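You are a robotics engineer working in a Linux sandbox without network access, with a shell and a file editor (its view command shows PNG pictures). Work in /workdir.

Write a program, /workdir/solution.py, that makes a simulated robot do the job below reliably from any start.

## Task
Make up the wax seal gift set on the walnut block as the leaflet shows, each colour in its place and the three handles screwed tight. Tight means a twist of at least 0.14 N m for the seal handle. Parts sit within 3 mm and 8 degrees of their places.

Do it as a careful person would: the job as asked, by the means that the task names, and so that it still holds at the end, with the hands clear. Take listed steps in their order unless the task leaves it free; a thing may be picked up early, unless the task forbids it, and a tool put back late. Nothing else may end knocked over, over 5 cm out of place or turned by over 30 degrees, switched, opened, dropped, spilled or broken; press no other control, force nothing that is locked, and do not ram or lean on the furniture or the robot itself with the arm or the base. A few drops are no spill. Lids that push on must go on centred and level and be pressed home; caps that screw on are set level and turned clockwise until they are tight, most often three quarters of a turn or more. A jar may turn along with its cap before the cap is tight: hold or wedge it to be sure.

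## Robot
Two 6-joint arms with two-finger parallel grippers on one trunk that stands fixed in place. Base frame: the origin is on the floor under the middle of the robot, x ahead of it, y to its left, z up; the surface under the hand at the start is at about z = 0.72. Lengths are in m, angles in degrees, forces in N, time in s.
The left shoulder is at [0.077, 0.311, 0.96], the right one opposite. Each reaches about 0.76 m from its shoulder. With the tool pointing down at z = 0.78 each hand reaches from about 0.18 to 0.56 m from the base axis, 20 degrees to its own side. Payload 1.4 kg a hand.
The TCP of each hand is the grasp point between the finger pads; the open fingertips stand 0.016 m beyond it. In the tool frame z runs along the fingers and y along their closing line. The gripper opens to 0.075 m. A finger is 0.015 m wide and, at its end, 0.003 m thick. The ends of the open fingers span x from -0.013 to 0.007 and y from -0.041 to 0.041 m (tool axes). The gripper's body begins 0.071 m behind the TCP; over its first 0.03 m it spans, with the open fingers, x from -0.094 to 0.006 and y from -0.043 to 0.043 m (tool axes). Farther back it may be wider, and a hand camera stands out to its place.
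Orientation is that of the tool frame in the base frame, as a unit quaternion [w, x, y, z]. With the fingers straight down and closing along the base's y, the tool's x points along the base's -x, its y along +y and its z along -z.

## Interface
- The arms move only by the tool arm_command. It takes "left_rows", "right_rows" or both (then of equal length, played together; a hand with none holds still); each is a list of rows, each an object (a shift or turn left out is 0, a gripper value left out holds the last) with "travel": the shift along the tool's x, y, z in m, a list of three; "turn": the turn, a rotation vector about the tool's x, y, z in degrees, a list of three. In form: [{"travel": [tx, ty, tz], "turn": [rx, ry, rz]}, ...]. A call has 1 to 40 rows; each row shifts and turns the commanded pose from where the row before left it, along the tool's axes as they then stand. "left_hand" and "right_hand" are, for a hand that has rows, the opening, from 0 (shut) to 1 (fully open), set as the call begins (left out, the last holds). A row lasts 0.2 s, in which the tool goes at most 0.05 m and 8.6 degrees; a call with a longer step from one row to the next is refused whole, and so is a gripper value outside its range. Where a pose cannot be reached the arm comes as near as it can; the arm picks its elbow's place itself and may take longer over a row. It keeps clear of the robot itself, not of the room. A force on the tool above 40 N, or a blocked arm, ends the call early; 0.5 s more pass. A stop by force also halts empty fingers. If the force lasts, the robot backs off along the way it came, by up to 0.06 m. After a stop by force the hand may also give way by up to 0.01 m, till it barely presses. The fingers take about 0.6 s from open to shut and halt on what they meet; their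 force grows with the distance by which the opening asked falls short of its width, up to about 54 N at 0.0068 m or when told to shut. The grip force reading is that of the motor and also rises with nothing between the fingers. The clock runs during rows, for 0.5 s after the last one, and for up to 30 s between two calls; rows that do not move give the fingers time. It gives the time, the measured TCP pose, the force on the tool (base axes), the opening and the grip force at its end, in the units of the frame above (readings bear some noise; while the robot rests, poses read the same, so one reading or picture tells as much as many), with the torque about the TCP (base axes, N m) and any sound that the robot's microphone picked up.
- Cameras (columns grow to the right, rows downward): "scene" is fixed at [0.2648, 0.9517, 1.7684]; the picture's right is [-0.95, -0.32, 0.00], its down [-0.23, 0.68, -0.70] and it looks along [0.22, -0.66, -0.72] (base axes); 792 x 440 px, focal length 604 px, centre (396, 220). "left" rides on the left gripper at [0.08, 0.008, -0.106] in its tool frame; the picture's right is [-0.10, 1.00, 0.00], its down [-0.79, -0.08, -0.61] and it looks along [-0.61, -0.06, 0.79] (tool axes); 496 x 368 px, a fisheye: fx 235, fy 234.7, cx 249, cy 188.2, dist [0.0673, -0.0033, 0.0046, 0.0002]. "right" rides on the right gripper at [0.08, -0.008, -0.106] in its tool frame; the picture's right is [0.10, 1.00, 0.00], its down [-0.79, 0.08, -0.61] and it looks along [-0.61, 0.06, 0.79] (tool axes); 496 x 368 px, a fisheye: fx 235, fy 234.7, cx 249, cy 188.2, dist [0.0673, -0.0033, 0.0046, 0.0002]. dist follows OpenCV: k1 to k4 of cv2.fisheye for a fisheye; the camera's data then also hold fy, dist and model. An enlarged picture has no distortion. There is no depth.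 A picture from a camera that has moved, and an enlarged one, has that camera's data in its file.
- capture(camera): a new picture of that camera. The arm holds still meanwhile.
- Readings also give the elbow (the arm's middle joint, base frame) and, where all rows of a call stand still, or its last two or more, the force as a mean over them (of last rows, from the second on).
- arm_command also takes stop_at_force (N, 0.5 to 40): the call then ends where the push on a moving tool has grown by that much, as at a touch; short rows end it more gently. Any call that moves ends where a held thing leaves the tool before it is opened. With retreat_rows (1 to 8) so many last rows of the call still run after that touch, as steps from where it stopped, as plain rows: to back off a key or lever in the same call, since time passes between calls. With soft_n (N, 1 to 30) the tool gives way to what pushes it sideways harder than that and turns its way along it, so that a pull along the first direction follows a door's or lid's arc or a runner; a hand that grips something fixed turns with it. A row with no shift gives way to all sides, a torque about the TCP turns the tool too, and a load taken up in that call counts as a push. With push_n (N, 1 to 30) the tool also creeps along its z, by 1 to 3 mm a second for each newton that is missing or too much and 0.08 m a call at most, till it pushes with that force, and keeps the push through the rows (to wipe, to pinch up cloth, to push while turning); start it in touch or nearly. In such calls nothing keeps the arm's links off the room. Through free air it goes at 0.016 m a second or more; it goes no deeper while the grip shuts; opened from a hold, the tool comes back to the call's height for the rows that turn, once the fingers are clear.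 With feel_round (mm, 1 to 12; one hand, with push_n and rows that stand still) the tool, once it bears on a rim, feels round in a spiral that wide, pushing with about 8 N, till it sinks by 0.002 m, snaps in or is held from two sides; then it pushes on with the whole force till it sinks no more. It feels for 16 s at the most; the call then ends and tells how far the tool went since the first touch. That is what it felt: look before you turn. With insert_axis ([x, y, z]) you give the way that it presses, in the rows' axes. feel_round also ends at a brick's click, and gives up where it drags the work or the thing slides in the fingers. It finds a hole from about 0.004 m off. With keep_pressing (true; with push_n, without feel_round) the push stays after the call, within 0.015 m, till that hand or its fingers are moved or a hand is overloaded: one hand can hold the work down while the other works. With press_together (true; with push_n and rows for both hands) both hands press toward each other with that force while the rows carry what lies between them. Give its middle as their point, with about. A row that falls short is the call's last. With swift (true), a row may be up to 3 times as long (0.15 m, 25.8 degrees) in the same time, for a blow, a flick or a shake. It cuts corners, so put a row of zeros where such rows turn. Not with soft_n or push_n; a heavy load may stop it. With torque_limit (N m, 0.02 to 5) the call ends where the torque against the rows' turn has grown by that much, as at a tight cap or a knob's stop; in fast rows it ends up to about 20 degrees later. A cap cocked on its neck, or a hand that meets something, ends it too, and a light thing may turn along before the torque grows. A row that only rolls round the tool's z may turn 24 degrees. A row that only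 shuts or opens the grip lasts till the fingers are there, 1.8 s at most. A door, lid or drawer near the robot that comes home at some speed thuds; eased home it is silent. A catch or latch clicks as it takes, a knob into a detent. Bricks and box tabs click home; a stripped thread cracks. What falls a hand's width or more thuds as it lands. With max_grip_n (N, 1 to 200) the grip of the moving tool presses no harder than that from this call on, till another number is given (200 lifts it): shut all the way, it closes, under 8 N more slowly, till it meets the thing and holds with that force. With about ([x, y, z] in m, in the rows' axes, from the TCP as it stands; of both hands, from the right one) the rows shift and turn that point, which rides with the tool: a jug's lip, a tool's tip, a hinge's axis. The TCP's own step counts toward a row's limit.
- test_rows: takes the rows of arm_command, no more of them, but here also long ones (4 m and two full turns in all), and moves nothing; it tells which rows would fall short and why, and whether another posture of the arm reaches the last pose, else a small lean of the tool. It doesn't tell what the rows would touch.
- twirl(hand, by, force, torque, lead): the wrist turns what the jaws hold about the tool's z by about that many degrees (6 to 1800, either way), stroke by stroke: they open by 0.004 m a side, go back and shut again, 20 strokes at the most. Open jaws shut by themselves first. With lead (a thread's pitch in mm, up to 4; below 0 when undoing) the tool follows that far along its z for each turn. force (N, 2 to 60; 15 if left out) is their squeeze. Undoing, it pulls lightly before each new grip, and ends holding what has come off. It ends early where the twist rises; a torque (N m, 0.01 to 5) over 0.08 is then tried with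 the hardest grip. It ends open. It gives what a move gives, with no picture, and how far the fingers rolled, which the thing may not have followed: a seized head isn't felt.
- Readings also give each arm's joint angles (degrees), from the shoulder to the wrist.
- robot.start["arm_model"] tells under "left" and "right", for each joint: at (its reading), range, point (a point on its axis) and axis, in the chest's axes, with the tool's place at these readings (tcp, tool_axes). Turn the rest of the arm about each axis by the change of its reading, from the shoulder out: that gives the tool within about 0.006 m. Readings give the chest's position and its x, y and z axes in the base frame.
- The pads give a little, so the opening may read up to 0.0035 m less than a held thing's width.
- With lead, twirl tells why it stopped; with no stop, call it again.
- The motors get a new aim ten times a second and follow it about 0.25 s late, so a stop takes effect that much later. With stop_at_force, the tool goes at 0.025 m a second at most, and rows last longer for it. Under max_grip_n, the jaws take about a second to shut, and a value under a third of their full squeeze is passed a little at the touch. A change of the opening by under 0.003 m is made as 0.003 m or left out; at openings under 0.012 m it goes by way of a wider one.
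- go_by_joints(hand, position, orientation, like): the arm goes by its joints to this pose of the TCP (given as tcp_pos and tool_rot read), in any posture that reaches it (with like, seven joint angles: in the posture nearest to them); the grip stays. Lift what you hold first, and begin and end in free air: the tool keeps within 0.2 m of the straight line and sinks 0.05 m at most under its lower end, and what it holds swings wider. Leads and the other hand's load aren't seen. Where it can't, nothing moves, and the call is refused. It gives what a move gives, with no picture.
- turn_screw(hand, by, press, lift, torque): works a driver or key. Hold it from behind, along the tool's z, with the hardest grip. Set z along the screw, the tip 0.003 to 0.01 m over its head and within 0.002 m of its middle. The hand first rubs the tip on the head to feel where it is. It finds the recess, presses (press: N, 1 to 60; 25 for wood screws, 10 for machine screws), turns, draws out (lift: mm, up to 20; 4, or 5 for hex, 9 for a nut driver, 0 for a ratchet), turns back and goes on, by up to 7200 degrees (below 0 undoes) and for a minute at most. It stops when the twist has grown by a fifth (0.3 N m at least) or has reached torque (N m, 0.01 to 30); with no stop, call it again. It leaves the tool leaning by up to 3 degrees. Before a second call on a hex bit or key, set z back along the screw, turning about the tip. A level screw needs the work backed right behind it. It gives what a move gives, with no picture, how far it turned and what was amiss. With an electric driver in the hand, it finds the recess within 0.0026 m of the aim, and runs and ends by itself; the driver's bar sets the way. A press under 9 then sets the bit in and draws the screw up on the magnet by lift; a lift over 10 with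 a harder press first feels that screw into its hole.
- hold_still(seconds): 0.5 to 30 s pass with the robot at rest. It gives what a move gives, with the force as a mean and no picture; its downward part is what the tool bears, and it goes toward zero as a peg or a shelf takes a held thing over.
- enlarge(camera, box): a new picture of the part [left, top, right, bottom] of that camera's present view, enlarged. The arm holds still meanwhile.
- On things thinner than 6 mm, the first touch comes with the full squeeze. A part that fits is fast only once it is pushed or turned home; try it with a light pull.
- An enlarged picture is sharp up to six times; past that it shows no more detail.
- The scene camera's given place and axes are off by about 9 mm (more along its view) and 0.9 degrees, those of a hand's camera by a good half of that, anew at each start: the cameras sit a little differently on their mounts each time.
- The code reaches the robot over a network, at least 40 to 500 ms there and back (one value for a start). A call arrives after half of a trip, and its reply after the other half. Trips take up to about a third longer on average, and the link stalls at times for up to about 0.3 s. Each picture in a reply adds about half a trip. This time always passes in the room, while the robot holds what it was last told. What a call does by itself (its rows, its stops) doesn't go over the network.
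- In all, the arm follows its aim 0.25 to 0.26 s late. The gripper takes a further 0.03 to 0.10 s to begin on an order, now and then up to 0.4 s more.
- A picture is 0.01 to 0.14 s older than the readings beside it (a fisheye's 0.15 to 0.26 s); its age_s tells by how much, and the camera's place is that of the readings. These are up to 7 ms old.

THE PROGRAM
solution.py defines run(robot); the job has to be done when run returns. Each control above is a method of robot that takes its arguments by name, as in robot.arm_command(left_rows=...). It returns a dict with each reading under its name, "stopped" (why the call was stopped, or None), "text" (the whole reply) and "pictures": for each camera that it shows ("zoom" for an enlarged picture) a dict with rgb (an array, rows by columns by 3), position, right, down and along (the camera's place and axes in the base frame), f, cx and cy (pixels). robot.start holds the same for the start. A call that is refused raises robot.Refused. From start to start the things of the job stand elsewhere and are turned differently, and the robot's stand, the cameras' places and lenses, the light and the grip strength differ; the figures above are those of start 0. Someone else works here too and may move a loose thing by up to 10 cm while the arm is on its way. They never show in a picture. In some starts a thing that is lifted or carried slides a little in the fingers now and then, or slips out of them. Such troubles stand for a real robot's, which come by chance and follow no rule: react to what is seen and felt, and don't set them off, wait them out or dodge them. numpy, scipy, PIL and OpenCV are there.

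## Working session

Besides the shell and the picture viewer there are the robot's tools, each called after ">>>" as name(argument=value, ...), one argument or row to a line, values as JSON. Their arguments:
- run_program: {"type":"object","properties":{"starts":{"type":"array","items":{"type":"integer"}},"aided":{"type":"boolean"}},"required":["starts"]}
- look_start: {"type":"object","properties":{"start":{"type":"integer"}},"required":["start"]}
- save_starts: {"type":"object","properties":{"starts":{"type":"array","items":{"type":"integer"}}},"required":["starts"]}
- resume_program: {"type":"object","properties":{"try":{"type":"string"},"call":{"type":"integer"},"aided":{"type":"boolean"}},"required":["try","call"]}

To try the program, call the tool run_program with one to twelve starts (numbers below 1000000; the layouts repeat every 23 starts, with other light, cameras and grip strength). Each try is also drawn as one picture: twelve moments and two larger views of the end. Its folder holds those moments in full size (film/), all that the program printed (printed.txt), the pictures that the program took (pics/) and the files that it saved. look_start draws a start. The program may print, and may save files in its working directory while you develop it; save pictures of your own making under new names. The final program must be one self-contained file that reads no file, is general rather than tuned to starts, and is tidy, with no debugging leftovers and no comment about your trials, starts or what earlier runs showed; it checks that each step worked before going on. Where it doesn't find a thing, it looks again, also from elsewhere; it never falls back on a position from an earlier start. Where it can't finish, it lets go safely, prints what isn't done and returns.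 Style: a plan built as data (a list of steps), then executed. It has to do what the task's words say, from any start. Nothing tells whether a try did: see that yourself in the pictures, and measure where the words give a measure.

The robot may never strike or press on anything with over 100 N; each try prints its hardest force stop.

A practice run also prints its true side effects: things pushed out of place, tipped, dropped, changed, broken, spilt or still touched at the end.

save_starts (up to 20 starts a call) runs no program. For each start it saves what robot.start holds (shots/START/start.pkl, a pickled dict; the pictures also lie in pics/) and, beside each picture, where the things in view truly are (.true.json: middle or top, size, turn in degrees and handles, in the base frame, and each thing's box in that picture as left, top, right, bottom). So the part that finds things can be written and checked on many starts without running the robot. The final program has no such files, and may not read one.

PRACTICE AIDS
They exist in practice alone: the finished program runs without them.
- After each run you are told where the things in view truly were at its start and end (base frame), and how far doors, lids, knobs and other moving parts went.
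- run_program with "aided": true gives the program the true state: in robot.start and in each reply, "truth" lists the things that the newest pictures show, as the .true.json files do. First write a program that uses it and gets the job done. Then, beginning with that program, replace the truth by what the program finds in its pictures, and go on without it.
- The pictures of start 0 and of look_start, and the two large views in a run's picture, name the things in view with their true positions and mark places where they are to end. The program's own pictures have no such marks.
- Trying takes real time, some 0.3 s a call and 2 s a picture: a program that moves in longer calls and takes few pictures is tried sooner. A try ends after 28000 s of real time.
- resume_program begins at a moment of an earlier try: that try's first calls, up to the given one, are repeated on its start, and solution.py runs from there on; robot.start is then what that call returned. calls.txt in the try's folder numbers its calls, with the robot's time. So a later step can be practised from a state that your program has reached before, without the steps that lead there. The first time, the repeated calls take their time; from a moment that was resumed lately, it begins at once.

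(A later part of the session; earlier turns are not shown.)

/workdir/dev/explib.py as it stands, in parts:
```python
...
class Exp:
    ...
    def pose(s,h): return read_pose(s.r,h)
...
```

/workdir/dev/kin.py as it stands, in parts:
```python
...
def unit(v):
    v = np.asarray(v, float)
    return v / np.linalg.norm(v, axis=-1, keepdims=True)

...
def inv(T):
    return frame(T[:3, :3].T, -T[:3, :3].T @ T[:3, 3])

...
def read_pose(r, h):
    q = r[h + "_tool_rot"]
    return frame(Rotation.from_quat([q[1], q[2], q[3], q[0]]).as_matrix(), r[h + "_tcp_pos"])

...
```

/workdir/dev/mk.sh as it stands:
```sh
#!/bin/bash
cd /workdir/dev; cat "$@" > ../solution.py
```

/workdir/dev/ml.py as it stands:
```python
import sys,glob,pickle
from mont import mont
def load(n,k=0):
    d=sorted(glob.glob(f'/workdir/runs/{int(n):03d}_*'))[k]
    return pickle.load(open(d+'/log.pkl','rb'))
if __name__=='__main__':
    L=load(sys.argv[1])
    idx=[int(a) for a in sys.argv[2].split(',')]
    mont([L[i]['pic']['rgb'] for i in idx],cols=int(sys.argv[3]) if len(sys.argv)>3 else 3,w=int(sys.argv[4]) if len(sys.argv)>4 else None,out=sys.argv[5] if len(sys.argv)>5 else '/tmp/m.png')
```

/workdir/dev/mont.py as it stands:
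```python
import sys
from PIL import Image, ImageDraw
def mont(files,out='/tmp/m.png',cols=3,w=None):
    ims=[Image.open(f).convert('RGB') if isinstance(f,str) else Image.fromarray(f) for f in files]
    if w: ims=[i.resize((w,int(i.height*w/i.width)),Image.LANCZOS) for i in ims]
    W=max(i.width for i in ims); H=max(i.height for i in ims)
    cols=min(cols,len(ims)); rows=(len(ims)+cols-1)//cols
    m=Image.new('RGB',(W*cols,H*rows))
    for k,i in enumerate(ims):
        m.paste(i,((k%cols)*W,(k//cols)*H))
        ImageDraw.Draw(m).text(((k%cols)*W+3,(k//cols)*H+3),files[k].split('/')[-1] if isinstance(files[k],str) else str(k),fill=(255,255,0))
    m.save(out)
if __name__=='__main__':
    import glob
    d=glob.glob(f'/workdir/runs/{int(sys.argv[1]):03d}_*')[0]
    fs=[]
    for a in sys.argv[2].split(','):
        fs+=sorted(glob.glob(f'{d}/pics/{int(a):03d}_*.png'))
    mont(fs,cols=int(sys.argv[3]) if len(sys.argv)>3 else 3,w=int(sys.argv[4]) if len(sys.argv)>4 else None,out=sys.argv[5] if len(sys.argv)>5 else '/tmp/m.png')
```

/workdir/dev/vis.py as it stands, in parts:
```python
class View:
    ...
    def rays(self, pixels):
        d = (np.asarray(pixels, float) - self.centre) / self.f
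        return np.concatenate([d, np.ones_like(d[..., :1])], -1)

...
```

View /tmp/m.png

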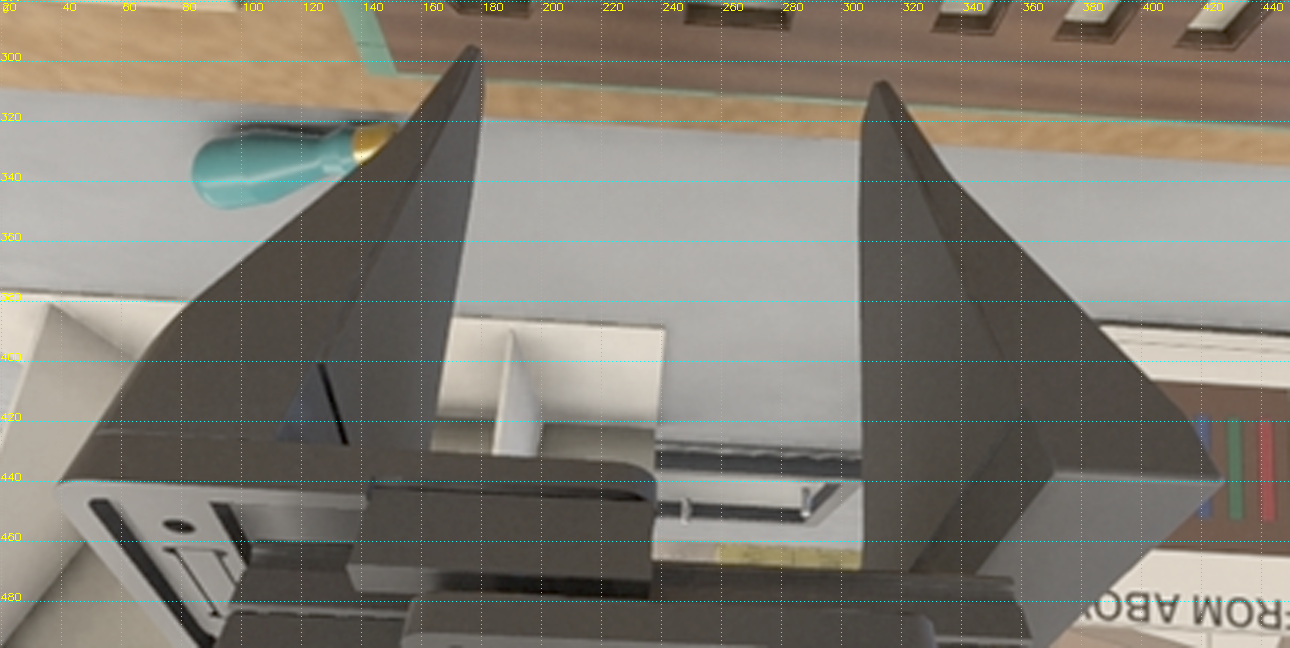

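View /tmp/m2.png

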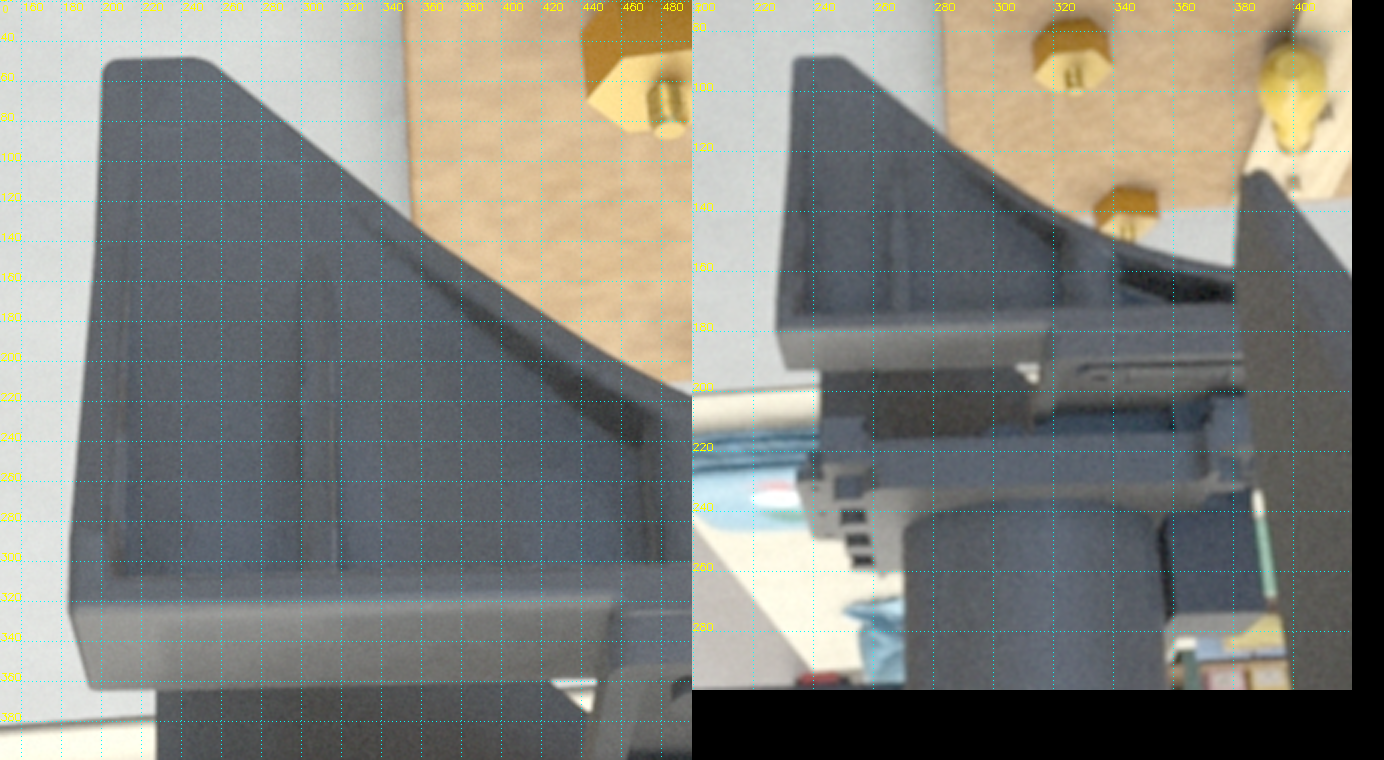

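```bash
cd /workdir/dev; cat > c3.py <<'EOF'
exec(open('kin.py').read()); exec(open('vis.py').read())
from ml import load
np.set_printoptions(precision=1,suppress=True,linewidth=200)
L=load(6)
v=View(L[1]['pic']); M=inv(read_pose(L[1]['r'],'right'))@v.read
print(M[:3,3]*1000)
d=v.rays([[177.5,294.7],[313.3,306.6]])@M[:3,:3].T
A=np.array([[.005,-.0385,.016],[.005,.0385,.016]])
def centre(A,d):
    d=unit(d); Q=np.eye(3)-d[:,:,None]*d[:,None]; return np.linalg.solve(Q.sum(0),(Q@A[:,:,None]).sum(0))[:,0]
c=centre(A,d); print('cam',c*1000)
def hit(px,axis,val,c=c,M=M,v=v):
    d=v.rays(px)@M[:3,:3].T; return (c+d*((val-c[axis])/d[:,axis])[:,None])*1000
print('outer front L',hit([[174,296],[160,316],[148,330],[120,350],[80,383],[52,423],[38,441]],0,.0065))
print('outer front R',hit([[317,308],[335,337],[380,382],[415,418],[427,440]],0,.0065))
print('inner front L',hit([[179,298],[160,340],[127,400]],0,.0065))
print('inner front R',hit([[311,309],[330,347],[355,400],[371,437]],0,.0065))
print('rack',hit([[238,445],[235,435],[143,465],[237,470],[155,478],[330,486]],0,.0065))
for i,pts in ((22,[[201,50],[252,49],[300,92],[350,137],[420,184],[495,219],[184,320],[455,317]]),(21,[[233.5,88.5],[250,88.5],[280,115],[320,141],[350,154],[380,160],[228,179],[317,178],[385,175],[385,200],[235,230],[385,232],[270,260],[357,260],[390,275]])):
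    v=View(L[i]['pic']); M=inv(read_pose(L[i]['r'],'right'))@v.read
    ys=[0.039,0.039,0.041,0.045,.05,.055,.06,.06,.06,.06,.043,.043,0,0,0]
    print(i,np.array([hit([p],1,y,M[:3,3],M,v)[0] for p,y in zip(pts,ys)]))
EOF
python3 c3.py
```

```text
[  79.8   -7.9 -106.9]
cam [  83.7   -8.6 -103.6]
outer front L [[  6.5 -39.5  12.5]
 [  6.5 -42.2  -5.8]
 [  6.5 -44.7 -16.5]
 [  6.5 -51.8 -29.9]
 [  6.5 -59.  -47. ]
 [  6.5 -59.7 -62. ]
 [  6.5 -60.4 -67.5]]
outer front R [[  6.5  39.4  12.2]
 [  6.5  42.8 -11.7]
 [  6.5  54.  -37.8]
 [  6.5  60.2 -53.3]
 [  6.5  59.9 -61.3]]
inner front L [[  6.5 -36.6  11. ]
 [  6.5 -37.9 -22.4]
 [  6.5 -40.9 -52.6]]
inner front R [[  6.5  35.6  10.8]
 [  6.5  38.3 -19.1]
 [  6.5  40.2 -47.2]
 [  6.5  40.6 -61.3]]
rack [[  6.5  -3.2 -65.9]
 [  6.5  -4.2 -62.9]
 [  6.5 -29.4 -72.7]
 [  6.5  -3.3 -73. ]
 [  6.5 -25.2 -75.8]
 [  6.5  22.8 -76.1]]
22 [[  9.9  39.   25.4]
 [ -2.1  39.   24.6]
 [-13.1  41.   10.5]
 [-24.   45.   -4.7]
 [-38.3  50.  -20.5]
 [-52.9  55.  -32.6]
 [ 10.3  60.  -52.5]
 [-42.9  60.  -55.8]]
21 [[   9.7   39.    25.5]
 [  -2.    39.    24.4]
 [ -22.1   41.    -0.1]
 [ -47.    45.   -24. ]
 [ -64.3   50.   -37.2]
 [ -80.9   55.   -45. ]
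 [  10.    60.   -52.8]
 [ -42.4   60.   -56.1]
 [ -81.5   60.   -57.1]
 [ -79.5   60.   -72.3]
 [   8.7   43.   -79.3]
 [ -80.2   43.   -86.1]
 [  -8.6    0.   -88.8]
 [ -67.2    0.   -92.1]
 [ -87.5    0.  -103.3]]
```

```bash
cd /workdir/dev; cat > geo.py <<'EOF'
import cv2
import numpy as np
from scipy.spatial import ConvexHull
from scipy.spatial.transform import Rotation

# ---------------------------------------------------------------- geometry

MM = 0.001
X, Y, Z = np.eye(3)


def unit(v):
    v = np.asarray(v, float)
    return v / np.maximum(np.linalg.norm(v, axis=-1, keepdims=True), 1e-12)


def length(v):
    return np.linalg.norm(v, axis=-1)


def shift(p):
    T = np.eye(4)
    T[:3, 3] = p
    return T


def frame(R, p=(0, 0, 0)):
    T = shift(p)
    T[:3, :3] = R
    return T


def turn(vector, about=(0, 0, 0)):
    """Rotation by a vector in degrees about a point."""
    R = cv2.Rodrigues(np.radians(np.asarray(vector, float)))[0]
    return frame(R, about - R @ about)


def turn_of(T):
    return Rotation.from_matrix(T[:3, :3]).as_rotvec(degrees=True)


def inv(T):
    return np.linalg.inv(T)


def apply(T, points):
    return np.asarray(points) @ T[:3, :3].T + T[:3, 3]


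def angle(a, b):
    return np.degrees(np.arccos(np.clip(unit(a) @ unit(b), -1, 1)))


def swing(a, b):
    """Rotation vector of the shortest turn from direction a to direction b."""
    return unit(np.cross(a, b) + 1e-9 * X) * angle(a, b)


def offset(A, B):
    """What takes pose A to pose B: a rotation vector and a shift, in the axes that both are given in."""
    return turn_of(B @ inv(A)), B[:3, 3] - A[:3, 3]


def nudged(T, rotation, travel):
    return shift(travel) @ turn(rotation, T[:3, 3]) @ T


def polygon(sides, inner, phase=0.0):
    a = np.radians(phase + (np.arange(sides) + 0.5) * 360 / sides)
    return inner / np.cos(np.pi / sides) * np.stack([np.cos(a), np.sin(a)], 1)


def rectangle(x, y):
    return np.array([[x, y], [-x, y], [-x, -y], [x, -y]]) / 2


def ring(outline, z):
    return np.c_[outline, np.full(len(outline), z)]


def spread(A, B, gap):
    """Points about a gap apart on the segments A-B, and the segment of each."""
    count = np.maximum(1, np.round(length(B - A) / gap)).astype(int)
    index = np.repeat(np.arange(len(A)), count)
    part = (np.arange(count.sum()) - np.repeat(np.cumsum(count) - count, count) + 0.5) / count[index]
    return A[index] + (B - A)[index] * part[:, None], index


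class Solid:
    """A convex body."""

    def __init__(self, corners):
        hull = ConvexHull(corners)
        self.corners = hull.points[hull.vertices]
        self.planes = hull.equations[np.unique(hull.equations.round(5) + 0.0, axis=0, return_index=True)[1]]
        face = np.repeat(np.arange(len(hull.simplices)), 3)
        k = np.tile(np.arange(3), len(hull.simplices))
        other = hull.neighbors[face, k]
        bend = (hull.equations[face, :3] * hull.equations[other, :3]).sum(1)
        keep = (face < other) & (bend < 0.9999)
        self.ends = [hull.points[hull.simplices[face, (k + i) % 3]][keep] for i in (1, 2)]
        self.sides = hull.equations[face[keep]], hull.equations[other[keep]]
        self.sharp = bend[keep] < 0.6
        self.middle = self.corners.mean(0)
        self.radius = length(self.corners - self.middle).max()

    def distance(self, points):
        return (points @ self.planes[:, :3].T + self.planes[:, 3]).max(-1)

    def entry(self, eye, points):
        """How far from the eye to each point the line of sight enters the body (inf where it misses)."""
        start = self.planes @ np.r_[eye, 1]
        slope = (points - eye) @ self.planes[:, :3].T + 1e-12
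        t = -start / slope
        enter, leave = np.where(slope < 0, t, 0).max(1), np.where(slope > 0, t, np.inf).min(1)
        return np.where(enter < leave, enter, np.inf)

    def edges(self, eye, gap):
        """Points on the edges that face the eye, their directions, and which of them lie on the outline."""
        first, second = (side @ np.r_[eye, 1] > 0 for side in self.sides)
        keep = (first != second) | (first & self.sharp)
        A, B = (end[keep] for end in self.ends)
        points, i = spread(A, B, gap)
        along = unit(B - A)[i]
        along *= np.sign((np.cross(points - eye, along) * (self.middle - points)).sum(1))[:, None]
        return points, along, (first != second)[keep][i]


def prism(outline, low, high):
    return Solid(np.r_[ring(outline, low), ring(outline, high)] * MM)


def lathe(*profile, sides=28):
    return Solid(np.concatenate([ring(polygon(sides, r), z) for z, r in profile]) * MM)


def box(low, high):
    return Solid(np.array(np.meshgrid(*zip(low, high))).reshape(3, -1).T * MM)


class Shape:
    """A rigid thing made of convex bodies."""

    def __init__(self, *solids):
        self.solids = solids
        self.corners = np.concatenate([s.corners for s in solids])

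    def distance(self, points):
        return np.min([s.distance(points) for s in self.solids], 0)

    def entry(self, eye, points):
        return np.min([s.entry(eye, points) for s in self.solids], 0)

    def edges(self, eye, gap):
        """Visible edge points; along an outline the thing lies to the right in the picture."""
        found = []
        for solid in self.solids:
            points, along, outline = solid.edges(eye, gap)
            beside = points - 0.2 * MM * unit(np.cross(points - eye, along))
            entry = np.min([np.full(len(points), np.inf)]
                           + [s.entry(eye, beside) for s in self.solids if s is not solid], 0)
            keep = (entry > 1.005) & (np.isinf(entry) | (entry > 1.02) | ~outline)
            found.append((points[keep], along[keep], (outline & np.isinf(entry))[keep]))
        return [np.concatenate(x) for x in zip(*found)]
EOF
cat > vis.py <<'EOF'


# ---------------------------------------------------------------- pictures

def sample(image, pixels):
    grid = pixels.astype(np.float32).reshape(len(pixels), -1, 2)
    values = cv2.remap(image, grid, None, cv2.INTER_LINEAR, borderMode=cv2.BORDER_REPLICATE)
    return values.reshape(pixels.shape[:-1] + image.shape[2:])


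class View:
    """An enlarged picture. tone holds log brightness, red over green and green over blue."""

    def __init__(self, picture, pose, cast=(1, 1, 1)):
        self.rgb, self.pose = picture["rgb"], pose
        self.f, self.centre = picture["f"], np.array([picture["cx"], picture["cy"]]) - 0.5
        self.colour = cv2.GaussianBlur(self.rgb.astype(np.float32), (0, 0), 0.8) / np.float32(cast)
        r, g, b = np.moveaxis(np.log(self.colour + 15), 2, 0)
        self.tone = np.dstack([0.3 * r + 0.5 * g + 0.2 * b, 2 * (r - g), 1.5 * (g - b)])

    @property
    def eye(self):
        return self.pose[:3, 3]

    def pixels(self, points):
        local = (points - self.eye) @ self.pose[:3, :3]
        return local[..., :2] / np.maximum(local[..., 2:], 1e-3) * self.f + self.centre

    def rays(self, pixels):
        flat = (np.asarray(pixels, float) - self.centre) / self.f
        return unit(np.concatenate([flat, np.ones_like(flat[..., :1])], -1) @ self.pose[:3, :3].T)

    def on_level(self, pixels, z):
        rays = self.rays(pixels)
        return self.eye + rays * (z - self.eye[2]) / np.minimum(rays[..., 2:], -1e-3)

    def shows(self, pixels, border=3):
        return ((pixels > border) & (pixels < np.array(self.rgb.shape[1::-1]) - 1 - border)).all(-1)

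    def hidden(self, points, things):
        hidden = np.zeros(len(points), bool)
        for shape, T in things:
            back = inv(T)
            hidden |= shape.entry(apply(back, self.eye), apply(back, points)) < 0.99
        return hidden


def edge_marks(view, shape, T, likeness, blockers, span):
    """Looks across every visible edge of a shape for steps in the picture."""
    gap = max(0.6 * MM, 5 * length(T[:3, 3] - view.eye) / view.f)
    points, along, outline = shape.edges(apply(inv(T), view.eye), gap)
    points, along = apply(T, points), along @ T[:3, :3].T
    pixels = view.pixels(points)
    keep = view.shows(pixels)
    keep[keep] = ~view.hidden(points[keep], blockers)
    if keep.sum() < 12:
        return None
    points, along, outline, pixels = points[keep], along[keep], outline[keep], pixels[keep]
    tangent = unit(view.pixels(points + 1e-4 * along) - pixels)
    normal = tangent[:, ::-1] * [-1, 1]
    steps = np.arange(-np.ceil(span) - 4, np.ceil(span) + 5)
    line = pixels[:, None] + steps[:, None] * normal[:, None]
    tone = np.mean([sample(view.tone, line + k * tangent[:, None]) for k in (-2, 0, 2)], 0)
    change = length(tone[:, 2:] - tone[:, :-2])
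    before, peak, after = change[:, 2:-4], change[:, 3:-3], change[:, 4:-2]
    place = steps[4:-4] + 0.5 * np.clip((before - after) / np.minimum(before - 2 * peak + after, -1e-6), -1, 1)
    weight = (peak >= before) * (peak > after) * peak ** 2 / (peak ** 2 + 0.07 ** 2) * (peak > 0.025)
    if likeness is not None:
        like = sample(likeness, line)
        inside, outside = like[:, 7:-1], like[:, 1:-7]
        weight = weight * np.where(outline[:, None], np.clip(0.2 + 0.3 * inside + inside - outside, 0.03, 1), 0.7)
    return points, normal, place, weight, outline


def fit(view, shape, T, leeway, likeness=None, blockers=(), span=12.0, axes=np.eye(3), expected=None):
    """Moves a shape till its edges lie on the picture's, and tells what share of them do.

    leeway holds the likely turns (degrees) and shifts (mm) from the expected pose, about and along the axes."""
    expected = T if expected is None else expected
    scale = np.r_[np.radians(leeway[:3]), np.array(leeway[3:]) * MM]
    widths = [span * 0.6 ** i for i in range(12) if span * 0.6 ** i > 1.2] + [1.0, 0.8]
    for width in widths:
        marks = edge_marks(view, shape, T, likeness, blockers, 2.5 * width)
        if marks is None:
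            return T, 0.0
        points, normal, place, weight, _ = marks
        local = (points - view.eye) @ view.pose[:3, :3]
        pull = np.c_[normal, -(normal * local[:, :2]).sum(1) / local[:, 2]] * view.f / local[:, 2:]
        pull = pull @ view.pose[:3, :3].T
        J = np.c_[np.cross(points - T[:3, 3], pull) @ axes, pull @ axes] * scale
        rotation, travel = offset(T, expected)
        home = np.r_[np.radians(rotation) @ axes, travel @ axes] / scale
        step = np.zeros(6)
        for _ in range(4):
            near = weight * np.exp(-0.5 * ((place - (J @ step)[:, None]) / width) ** 2)
            total = near.sum(1) + 1e-9
            trust = total / (total + 0.15) / (2.0 * width) ** 2
            target = (near * place).sum(1) / total
            step = np.linalg.solve(J.T @ (J * trust[:, None]) + np.eye(6), J.T @ (trust * target) + home)
        T = nudged(T, axes @ np.degrees(step[:3] * scale[:3]), axes @ (step[3:] * scale[3:]))
    return T, float((weight * np.exp(-0.5 * ((place - (J @ step)[:, None]) / 1.2) ** 2)).max(1).mean())
EOF
cat > dbg.py <<'EOF'
def overlay(view,items,k=1,blockers=()):
    im=cv2.resize(view.rgb,None,fx=k,fy=k,interpolation=cv2.INTER_CUBIC) if k!=1 else view.rgb.copy()
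    for shape,T,col in items:
        P,_,o=shape.edges(apply(inv(T),view.eye),max(0.6*MM,5*length(T[:3,3]-view.eye)/view.f)); P=apply(T,P)
        hid=view.hidden(P,blockers)
        for p,oo in zip(view.pixels(P[~hid]),o[~hid]):
            if abs(p).max()<3000:
                q=((p+.5)*k-.5).round().astype(int); im[max(q[1],0):max(q[1]+1+(k>1),0),max(q[0],0):max(q[0]+1+(k>1),0)]=col if oo else (255,255,255)
    return im
def pic_pose(p): return frame(np.array([p[k] for k in ("right","down","along")]).T,p["position"])
def read_pose(r, h):
    q = r[h + "_tool_rot"]
    return frame(Rotation.from_quat([q[1], q[2], q[3], q[0]]).as_matrix(), r[h + "_tcp_pos"])
EOF
cat > c4.py <<'EOF'
for f in ('geo','vis','dbg'): exec(open(f+'.py').read())
from ml import *
from scipy.optimize import minimize
np.set_printoptions(precision=2,suppress=True,linewidth=200)
L=load(6); L5=load(5)
def V(l): return View(l['pic'],pic_pose(l['pic']))
def brass(v): return np.clip((v.tone[...,2]-0.65)/0.25,0,1)
def pink(v): return np.maximum(np.clip((v.tone[...,1]-0.2)/0.4,0,1),brass(v))
def die(n,r,ph):
    return lambda x: Shape(prism(polygon(n,r,ph),0,x[0]),lathe((x[0],x[1]),(x[2]-x[3],x[1]),(x[2],x[1]-x[4])))
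def handle(x):
    r0,z0,z1,r1,z2,r2,z3,r3,z4,r4,z5,r5,r6=x
    return Shape(lathe((0,r0),(z0,r0)),lathe((z0,r0),(z1,r1),(z2,r2)),lathe((z2,r2),(z3,r3),(z4,r4),(z5,r5),(75,r6)))
def start(v,sh,T,like,px):
    c=apply(T,sh.corners); mid=v.pixels(c); mid=(mid.min(0)+mid.max(0))/2
    T=shift(v.on_level(px,c[:,2].mean())-v.on_level(mid,c[:,2].mean()))@T
    for s in (20,8): T,q=fit(v,sh,T,[5,5,10,10,10,6],like,span=s)
    return T
def calib(make,x0,items,iters=4):
    x=np.array(x0,float); Ts=[start(v,make(x),T,like,px) for v,T,like,px in items]
    for it in range(iters):
        sh=make(x); rows=[];rhs=[];W=[]; qs=[]
        for i,(v,_,like,_) in enumerate(items):
            Ts[i],q=fit(v,sh,Ts[i],[15,15,15,20,20,20],like,span=3); qs.append(q); T=Ts[i]
            P,n,place,w,o=edge_marks(v,sh,T,like,(),4); w=w*np.exp(-.5*(place/2)**2); k=w.argmax(1); I=np.arange(len(k))
            uv=v.pixels(P); J=np.zeros((len(P),len(x)+6*len(items)))
            for j in range(len(x)):
                y=x.copy(); y[j]+=.05; P2,al,_=make(y).edges(apply(inv(T),v.eye),1e-4); P2=apply(T,P2); al=al@T[:3,:3].T
                kk=((P[:,None]-P2[None])**2).sum(-1).argmin(1); Q=P2[kk]+al[kk]*((P-P2[kk])*al[kk]).sum(1)[:,None]
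                d=((v.pixels(Q)-uv)*n).sum(1)/.05; J[:,j]=np.where(abs(d)<1.5*v.f/130,d,0)
            for j in range(6):
                d=np.eye(6)[j]*.01; J[:,len(x)+6*i+j]=((v.pixels(apply(nudged(T,d[:3],d[3:]*MM)@inv(T),P))-uv)*n).sum(1)/.01
            rows.append(J);rhs.append(place[I,k]);W.append(w[I,k]/(1+(place[I,k]/1.5)**2))
        J=np.concatenate(rows);r=np.concatenate(rhs);W=np.concatenate(W)
        d=np.linalg.solve(J.T@(J*W[:,None])+np.eye(J.shape[1])*np.r_[np.ones(len(x))*5,np.ones(6*len(items))*.05],J.T@(W*r))
        x+=d[:len(x)]
        for i in range(len(items)): dd=d[len(x)+6*i:][:6]; Ts[i]=nudged(Ts[i],dd[:3],dd[3:]*MM)
        print(x,np.array(qs))
    for T in Ts: print('   ',T[:3,3]*1000,T[:3,2])
    return [overlay(v,[(make(x),T,(0,255,0))]) for (v,_,_,_),T in zip(items,Ts)]
out=[]
def it(l,T,lk,px): v=V(l); return v,T,lk(v),np.array(px,float)
x0=[16,4,25,1,1]
out+=calib(die(3,10,0),x0,[it(L[12],shift([.377,-.157,.72])@turn(Z*-2),brass,[253,298]),it(L[13],shift([.377,-.157,.72])@turn(Z*-2),brass,[238,296])])[1:]
out+=calib(die(6,13.5,0),x0,[it(L[17],shift([.446,-.282,.729])@turn(Z*35),brass,[244,293]),it(L[18],shift([.446,-.282,.729])@turn(Z*35),brass,[237,274])])[1:]
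out+=calib(die(4,12,0),x0,[it(L[19],shift([.482,-.426,.729])@turn(Z*67),brass,[244,289]),it(L[20],shift([.482,-.426,.729])@turn(Z*67),brass,[220,280])])[1:]
H=shift([.289,-.133,.732])@turn(Z*133)@turn(Y*83)@shift([0,0,-.0375])
out+=calib(handle,[8,12,18,9.5,27,7,50,12.8,65,13.5,71,10.5,6],[it(L[14],H,pink,[256,282]),it(L[15],H,pink,[252,325]),it(L[16],H,pink,[251,272])],6)
mont(out)
EOF
time python3 c4.py
```

```text
[15.92  3.94 24.91  1.14  0.95] [0.48 0.59]
[15.9   3.93 24.91  1.32  0.96] [0.44 0.6 ]
[15.9   3.92 24.84  1.62  0.88] [0.55 0.6 ]
[15.9   3.9  24.86  1.94  0.88] [0.55 0.61]
    [ 396.76 -152.95  713.77] [-0.42 -0.06  0.91]
    [ 385.48 -155.21  723.95] [0.01 0.   1.  ]
[15.97  3.97 24.95  1.18  0.93] [0.79 0.8 ]
[15.97  3.96 25.    1.35  1.  ] [0.8  0.81]
[15.96  3.96 25.03  1.48  1.02] [0.76 0.8 ]
[15.97  3.96 25.03  1.59  1.02] [0.76 0.79]
    [ 450.83 -281.56  729.84] [ 0.01 -0.02  1.  ]
    [ 451.36 -282.27  731.75] [0.   0.01 1.  ]
[15.94  3.97 24.94  1.19  1.01] [0.72 0.75]
[15.93  3.97 24.9   1.35  0.96] [0.72 0.76]
[15.93  3.97 24.95  1.61  1.03] [0.69 0.74]
[15.93  3.97 24.96  1.87  1.04] [0.7  0.75]
    [ 487.31 -426.21  730.22] [ 0.   -0.01  1.  ]
    [ 487.54 -429.25  732.37] [0.   0.01 1.  ]
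[ 7.94 11.78 17.18  9.35 26.41  6.92 50.1  13.28 65.3  13.44 70.54 10.8   5.93] [0.8  0.75 0.73]
[ 7.89 11.63 16.82  9.36 26.15  6.89 50.13 13.43 65.52 13.45 70.11 11.12  5.9 ] [0.89 0.9  0.87]
[ 7.88 11.62 16.66  9.37 26.15  6.89 50.1  13.44 65.72 13.44 69.84 11.38  5.9 ] [0.92 0.92 0.89]
[ 7.87 11.59 16.6   9.37 26.12  6.9  50.1  13.46 65.81 13.45 69.62 11.58  5.9 ] [0.92 0.93 0.9 ]
[ 7.86 11.58 16.61  9.38 26.07  6.89 50.14 13.46 65.84 13.44 69.46 11.71  5.93] [0.92 0.93 0.9 ]
[ 7.86 11.59 16.59  9.38 26.06  6.9  50.11 13.46 65.83 13.44 69.39 11.78  5.91] [0.93 0.93 0.9 ]
    [ 320.05 -156.59  729.31] [-0.74  0.66  0.14]
    [ 319.99 -151.33  728.66] [-0.74  0.66  0.14]
    [ 318.46 -160.63  728.84] [-0.74  0.66  0.13]
real	0m15.195s
user	0m14.614s
sys	0m0.374s
```

View /tmp/m.png

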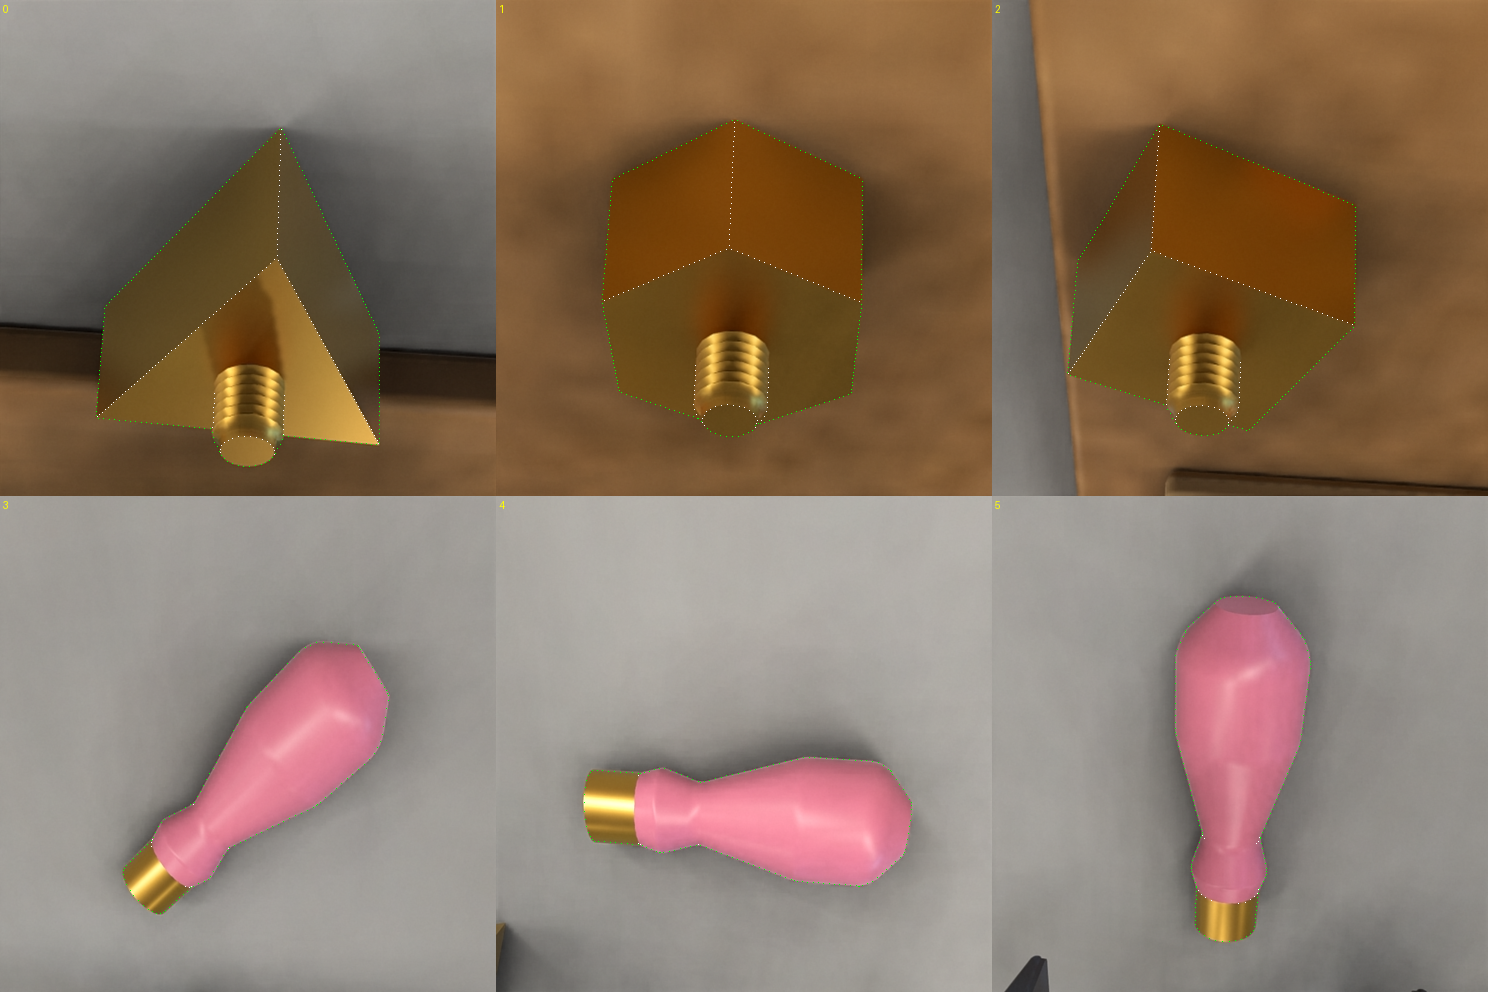

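```bash
cd /workdir/dev; cat > things.py <<'EOF'


# ---------------------------------------------------------------- the kit (mm; the block's frame has its origin
# in the middle of its top, x from the lettering to the far edge)

TABLE, BLOCK_TOP, POCKET_DEPTH = 0.720, 0.748, 6.8
POCKETS = {
    "slot 1": ((0, 105), lambda e: rectangle(91.7 + 2 * e, 14.2 + 2 * e)),
    "slot 2": ((0, 75), lambda e: rectangle(91.7 + 2 * e, 14.2 + 2 * e)),
    "slot 3": ((0, 45), lambda e: rectangle(91.7 + 2 * e, 14.2 + 2 * e)),
    "slot 4": ((0, 15), lambda e: rectangle(91.7 + 2 * e, 14.2 + 2 * e)),
    "round": ((-36, -98), lambda e: polygon(16, 19.8 + e)),
    "triangle": ((-32, -40), lambda e: polygon(3, 10.5 + e, 180)),
    "hexagon": ((36, -100), lambda e: polygon(6, 14 + e)),
    "square": ((36, -40), lambda e: polygon(4, 12.5 + e)),
}


class BlockTop:
    """The edges of the block: those of the pale pocket floors as far as they show, the rims and the top's border."""

    def __init__(self):
        self.rings = [[ring(outline(e) + middle, z) * MM for e, z in ((0, -6.6), (0, -1), (0.75, 0))]
                      for middle, outline in POCKETS.values()]
        self.border = ring(rectangle(150, 260), 0) * MM

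    def edges(self, eye, gap):
        def walk(loop, gap):
            following = np.roll(loop, -1, 0)
            points, i = spread(loop, following, gap)
            return points, -unit(following - loop)[i]

        def depth_inside(points, loop):
            seen = eye + (points - eye) * (loop[0, 2] - eye[2]) / (points[:, 2:] - eye[2])
            return ((seen[:, None] - loop) * np.cross(Z, unit(np.roll(loop, -1, 0) - loop))).sum(-1).min(1)

        points, along = walk(self.border, 2 * gap)
        found = [(points, along, np.zeros(len(points), bool))]
        for loops in self.rings:
            for loop in loops:
                points, along = walk(loop, gap)
                inside = [depth_inside(points, other) for other in loops if other is not loop]
                pale = np.min(inside, 0) > 0
                keep = pale | ((loop is loops[2]) & (inside[0] < -3 * MM))
                found.append((points[keep], along[keep], pale[keep]))
        return [np.concatenate(x) for x in zip(*found)]


def die_shape(sides, inner, phase=0):
    return Shape(prism(polygon(sides, inner, phase), 0, 16), lathe((16, 3.95), (23.5, 3.95), (25, 2.95), sides=20))


BLOCK = BlockTop()
STICK = Shape(prism(rectangle(90, 13), 0, 15))
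TEA_LIGHT = Shape(lathe((0, 18.9), (16, 18.9)))
TRIANGLE, HEXAGON, SQUARE = die_shape(3, 10, 180), die_shape(6, 13.5), die_shape(4, 12)
HANDLE = Shape(lathe((0, 7.9), (12, 7.9)), lathe((12, 7.9), (16.5, 9.4), (26, 6.9)),
               lathe((26, 6.9), (50, 13.45), (66, 13.45), (70, 11.3), (75, 5.9)))
EOF
cat > hand.py <<'EOF'


# ---------------------------------------------------------------- the robot

SIDE = {"left": 1.0, "right": -1.0}
JOINT_RANGE = np.array([[-140, 140], [-88, 118], [16, 175], [-88, 88], [-88, 88], [-118, 118]], float)
FULL_OPENING = 0.075


def finger_solids(side):
    """A finger whose pad lies at y = 0, from sections (z, x from, x to, y from, y to)."""
    sections = [(16, -4.5, 5, -1, 1.2), (14, -7.3, 6.5, -1, 1.8), (-12, -26.5, 6.5, 0.5, 5.3), (-53, -80, 6.5, 3, 22.5)]
    corners = [[(x, side * y, z) for x in (a, b) for y in (c, d)] for z, a, b, c, d in sections]
    return [Solid(np.concatenate(part) * MM) for part in (corners[:3], corners[2:])]


FINGERS = {side: Shape(*finger_solids(side)) for side in (-1, 1)}
PALM = Shape(box((-90, -43, -101), (8, 43, -62)))


def tool_pose(p, heading=0.0, lean=0.0):
    """Fingers down, turned to a heading and leaning out along it, with the camera behind."""
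    return shift(p) @ turn(Z * heading) @ turn(Y * (180 - lean))


def joint_angles(name, T):
    x, z = T[..., :3, 0], T[..., :3, 2]
    wrist = T[..., :3, 3] - 0.1663 * z - 0.044 * x - [0.06, 0.3 * SIDE[name], 0.96]
    outward = unit(wrist * [1, 1, 0])
    pitch = np.arctan2((z * outward).sum(-1), z[..., 2]) % (2 * np.pi)
    out = (wrist * outward).sum(-1) - 0.02 - 0.074 * np.sin(pitch)
    up = wrist[..., 2] - 0.074 * np.cos(pitch)
    upper, fore = 0.264, 0.2523
    cosine = (out ** 2 + up ** 2 - upper ** 2 - fore ** 2) / (2 * upper * fore)
    bend = np.arccos(np.clip(cosine, -1, 1))
    shoulder = np.arctan2(out, up) - np.arctan2(fore * np.sin(bend), upper + fore * np.cos(bend))
    elbow = bend + np.radians(13.77)
    level = np.cos(pitch)[..., None] * outward - np.sin(pitch)[..., None] * Z
    return np.degrees(np.stack([
        np.arctan2(wrist[..., 1], wrist[..., 0]), shoulder, elbow - np.maximum(cosine - 1, 0), pitch - shoulder - elbow,
        np.arcsin(np.clip((z * np.cross(Z, outward)).sum(-1), -1, 1)),
        np.arctan2((np.cross(level, x) * z).sum(-1), (level * x).sum(-1))], -1))


def joint_room(name, T):
    """Degrees left to the nearest joint's end; below zero the pose is out of reach."""
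    angles = joint_angles(name, T)
    return np.minimum(angles - JOINT_RANGE[:, 0], JOINT_RANGE[:, 1] - angles).min(-1)


def between(A, B, step=0.04, degrees=7.5):
    rotation, travel = offset(A, B)
    n = int(max(1, np.ceil(length(travel) / step), np.ceil(length(rotation) / degrees)))
    return [nudged(A, rotation * i / n, travel * i / n) for i in range(1, n + 1)]


class Hand:
    """One arm with its camera. Poses are true ones: the readings, corrected by what the camera last saw."""

    def __init__(self, robot, name):
        self.robot, self.name, self.reply = robot, name, robot.start
        self.lens = robot.start["pictures"][name]
        self.error = np.zeros(3), np.zeros(3)
        self.cast = np.ones(3)
        axes = np.array([self.lens[k] for k in ("right", "down", "along")]).T
        self.mount = inv(self.reading) @ frame(Rotation.from_matrix(axes).as_matrix(), self.lens["position"])

    def read(self, what):
        return self.reply[f"{self.name}_{what}"]

    @property
    def reading(self):
        return frame(Rotation.from_quat(np.roll(self.read("tool_rot"), -1)).as_matrix(), self.read("tcp_pos"))

    @property
    def pose(self):
        return nudged(self.reading, *self.error)

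    @property
    def width(self):
        return self.read("width")

    def as_read(self, T):
        return nudged(T, -self.error[0], -self.error[1])

    def blockers(self):
        return [(FINGERS[s], self.pose @ shift(s * Y * self.width / 2)) for s in (-1, 1)] + [(PALM, self.pose)]

    def follow(self, poses, opening=None, rest=1, **options):
        chain = [self.reading] + [self.as_read(T) for T in poses]
        steps = [inv(A) @ B for A, B in zip(chain, chain[1:])]
        rows = [{"travel": S[:3, 3].tolist(), "turn": turn_of(S).tolist()} for S in steps] + [{}] * rest
        if opening is not None:
            options[f"{self.name}_hand"] = float(np.clip(opening / FULL_OPENING, 0, 1))
        for i in range(0, len(rows), 40):
            self.reply = self.robot.arm_command(**{f"{self.name}_rows": rows[i:i + 40]}, **options)
            if self.reply["stopped"]:
                break
        return self.reply["stopped"]

    def move(self, T, step=0.04, **options):
        return self.follow(between(self.pose, T, step), **options)

    def look(self, points, border=8):
        """An enlarged picture of the part of the view that holds these points."""
        local = apply(inv(self.pose @ self.mount), points)
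        off_axis = np.minimum(np.arctan2(length(local[:, :2]), local[:, 2]), 1.0)
        bent = off_axis * np.polyval(np.r_[self.lens["dist"][::-1], 1], off_axis ** 2)
        pixels = unit(local[:, :2]) * bent[:, None] * self.lens["f"] + [self.lens["cx"], self.lens["cy"]]
        middle = (pixels.min(0) + pixels.max(0)) / 2
        half = np.maximum(np.ptp(pixels, axis=0) / 2 + border, 40)
        size = np.array(self.lens["rgb"].shape[1::-1])
        half = np.minimum(half, size / 2)
        middle = np.clip(middle, half, size - half)
        return self.enlarge(np.r_[middle - half, middle + half])

    def enlarge(self, window):
        picture = self.robot.enlarge(camera=self.name, box=[int(v) for v in window])["pictures"]["zoom"]
        return View(picture, self.pose @ self.mount, self.cast)
EOF
cat > rec.py <<'EOF'

import pickle, time
np.set_printoptions(precision=2, suppress=True, linewidth=200)
LOG = []
TRUTH = {}
class Recorder:
    def __init__(s, robot):
        s.robot, s.start, s.Refused = robot, robot.start, robot.Refused
        s.note(robot.start)
    def note(s, r):
        if "truth" in r: TRUTH["now"] = [t for t in r["truth"] if "size" in t]
    def __getattr__(s, k):
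        def call(**a):
            r = getattr(s.robot, k)(**a); s.note(r); TRUTH["calls"] = TRUTH.get("calls", 0) + 1
            return r
        return call
_enlarge = Hand.enlarge
def _logged(self, window):
    v = _enlarge(self, window)
    LOG.append(dict(hand=self.name, pic=dict(rgb=v.rgb, f=v.f, cx=v.centre[0] + .5, cy=v.centre[1] + .5), pose=v.pose, tool=self.pose, reading=self.reading, mount=self.mount, cast=self.cast, width=self.width, truth=TRUTH.get("now"), call=TRUTH.get("calls"), joints=self.read("joint angles")))
    v.index = len(LOG) - 1
    return v
Hand.enlarge = _logged
def save(): pickle.dump(LOG, open("log.pkl", "wb"))
def truth(name): return [t for t in TRUTH["now"] if name in t["name"]]
EOF
cat > e3.py <<'EOF'
def run(robot):
    robot=Recorder(robot)
    H={n:Hand(robot,n) for n in SIDE}
    for n,h in H.items():
        h.move(tool_pose([0.30,0.42*SIDE[n],0.95],0,0))
        h.enlarge([160,110,340,290]); LOG[-1]["tag"]="fingers"
    for n,h in H.items():
        h.move(tool_pose([0.44,0.16*SIDE[n],0.95],-15*SIDE[n],15))
        h.enlarge([70,0,430,300]); LOG[-1]["tag"]="wide"
        h.move(tool_pose([0.30,0.42*SIDE[n],0.95],0,0))
    B=np.array(truth("walnut")[0]["centre"])
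    rg=np.random.default_rng(1)
    for n,h in H.items():
        h.move(tool_pose([0.44,0.16*SIDE[n],0.9],-15*SIDE[n],15))
        for dx,dy,z,hd,ln in [(0.01,0.06,.81,0,30),(0.01,0.06,.81,-30,30),(0.05,-0.04,.82,-60,45),(0.05,-0.04,.84,0,55),(-0.03,0.1,.82,-90,5),(-0.03,0.1,.82,-30,10)]:
            T=tool_pose([B[0]+dx,B[1]+dy*SIDE[n],z],hd*SIDE[n],ln)
            if joint_room(n,T)<4: print("skip"); continue
            e=[]
            for k in range(4):
                h.move(T); r,t=offset(T,h.pose); e.append(np.r_[t*1000,length(r)])
                if k in (0,3): h.enlarge([110,0,390,230]); LOG[-1]["tag"]="block"; LOG[-1]["B"]=B
            print(n,round(joint_room(n,T)),*e)
        h.move(tool_pose([0.40,0.16*SIDE[n],0.9],-15*SIDE[n],15))
        h.move(tool_pose([0.30,0.42*SIDE[n],0.95],0,0))
    save()
EOF
./mk.sh geo.py vis.py things.py hand.py rec.py e3.py
```

```text
(no output)
```

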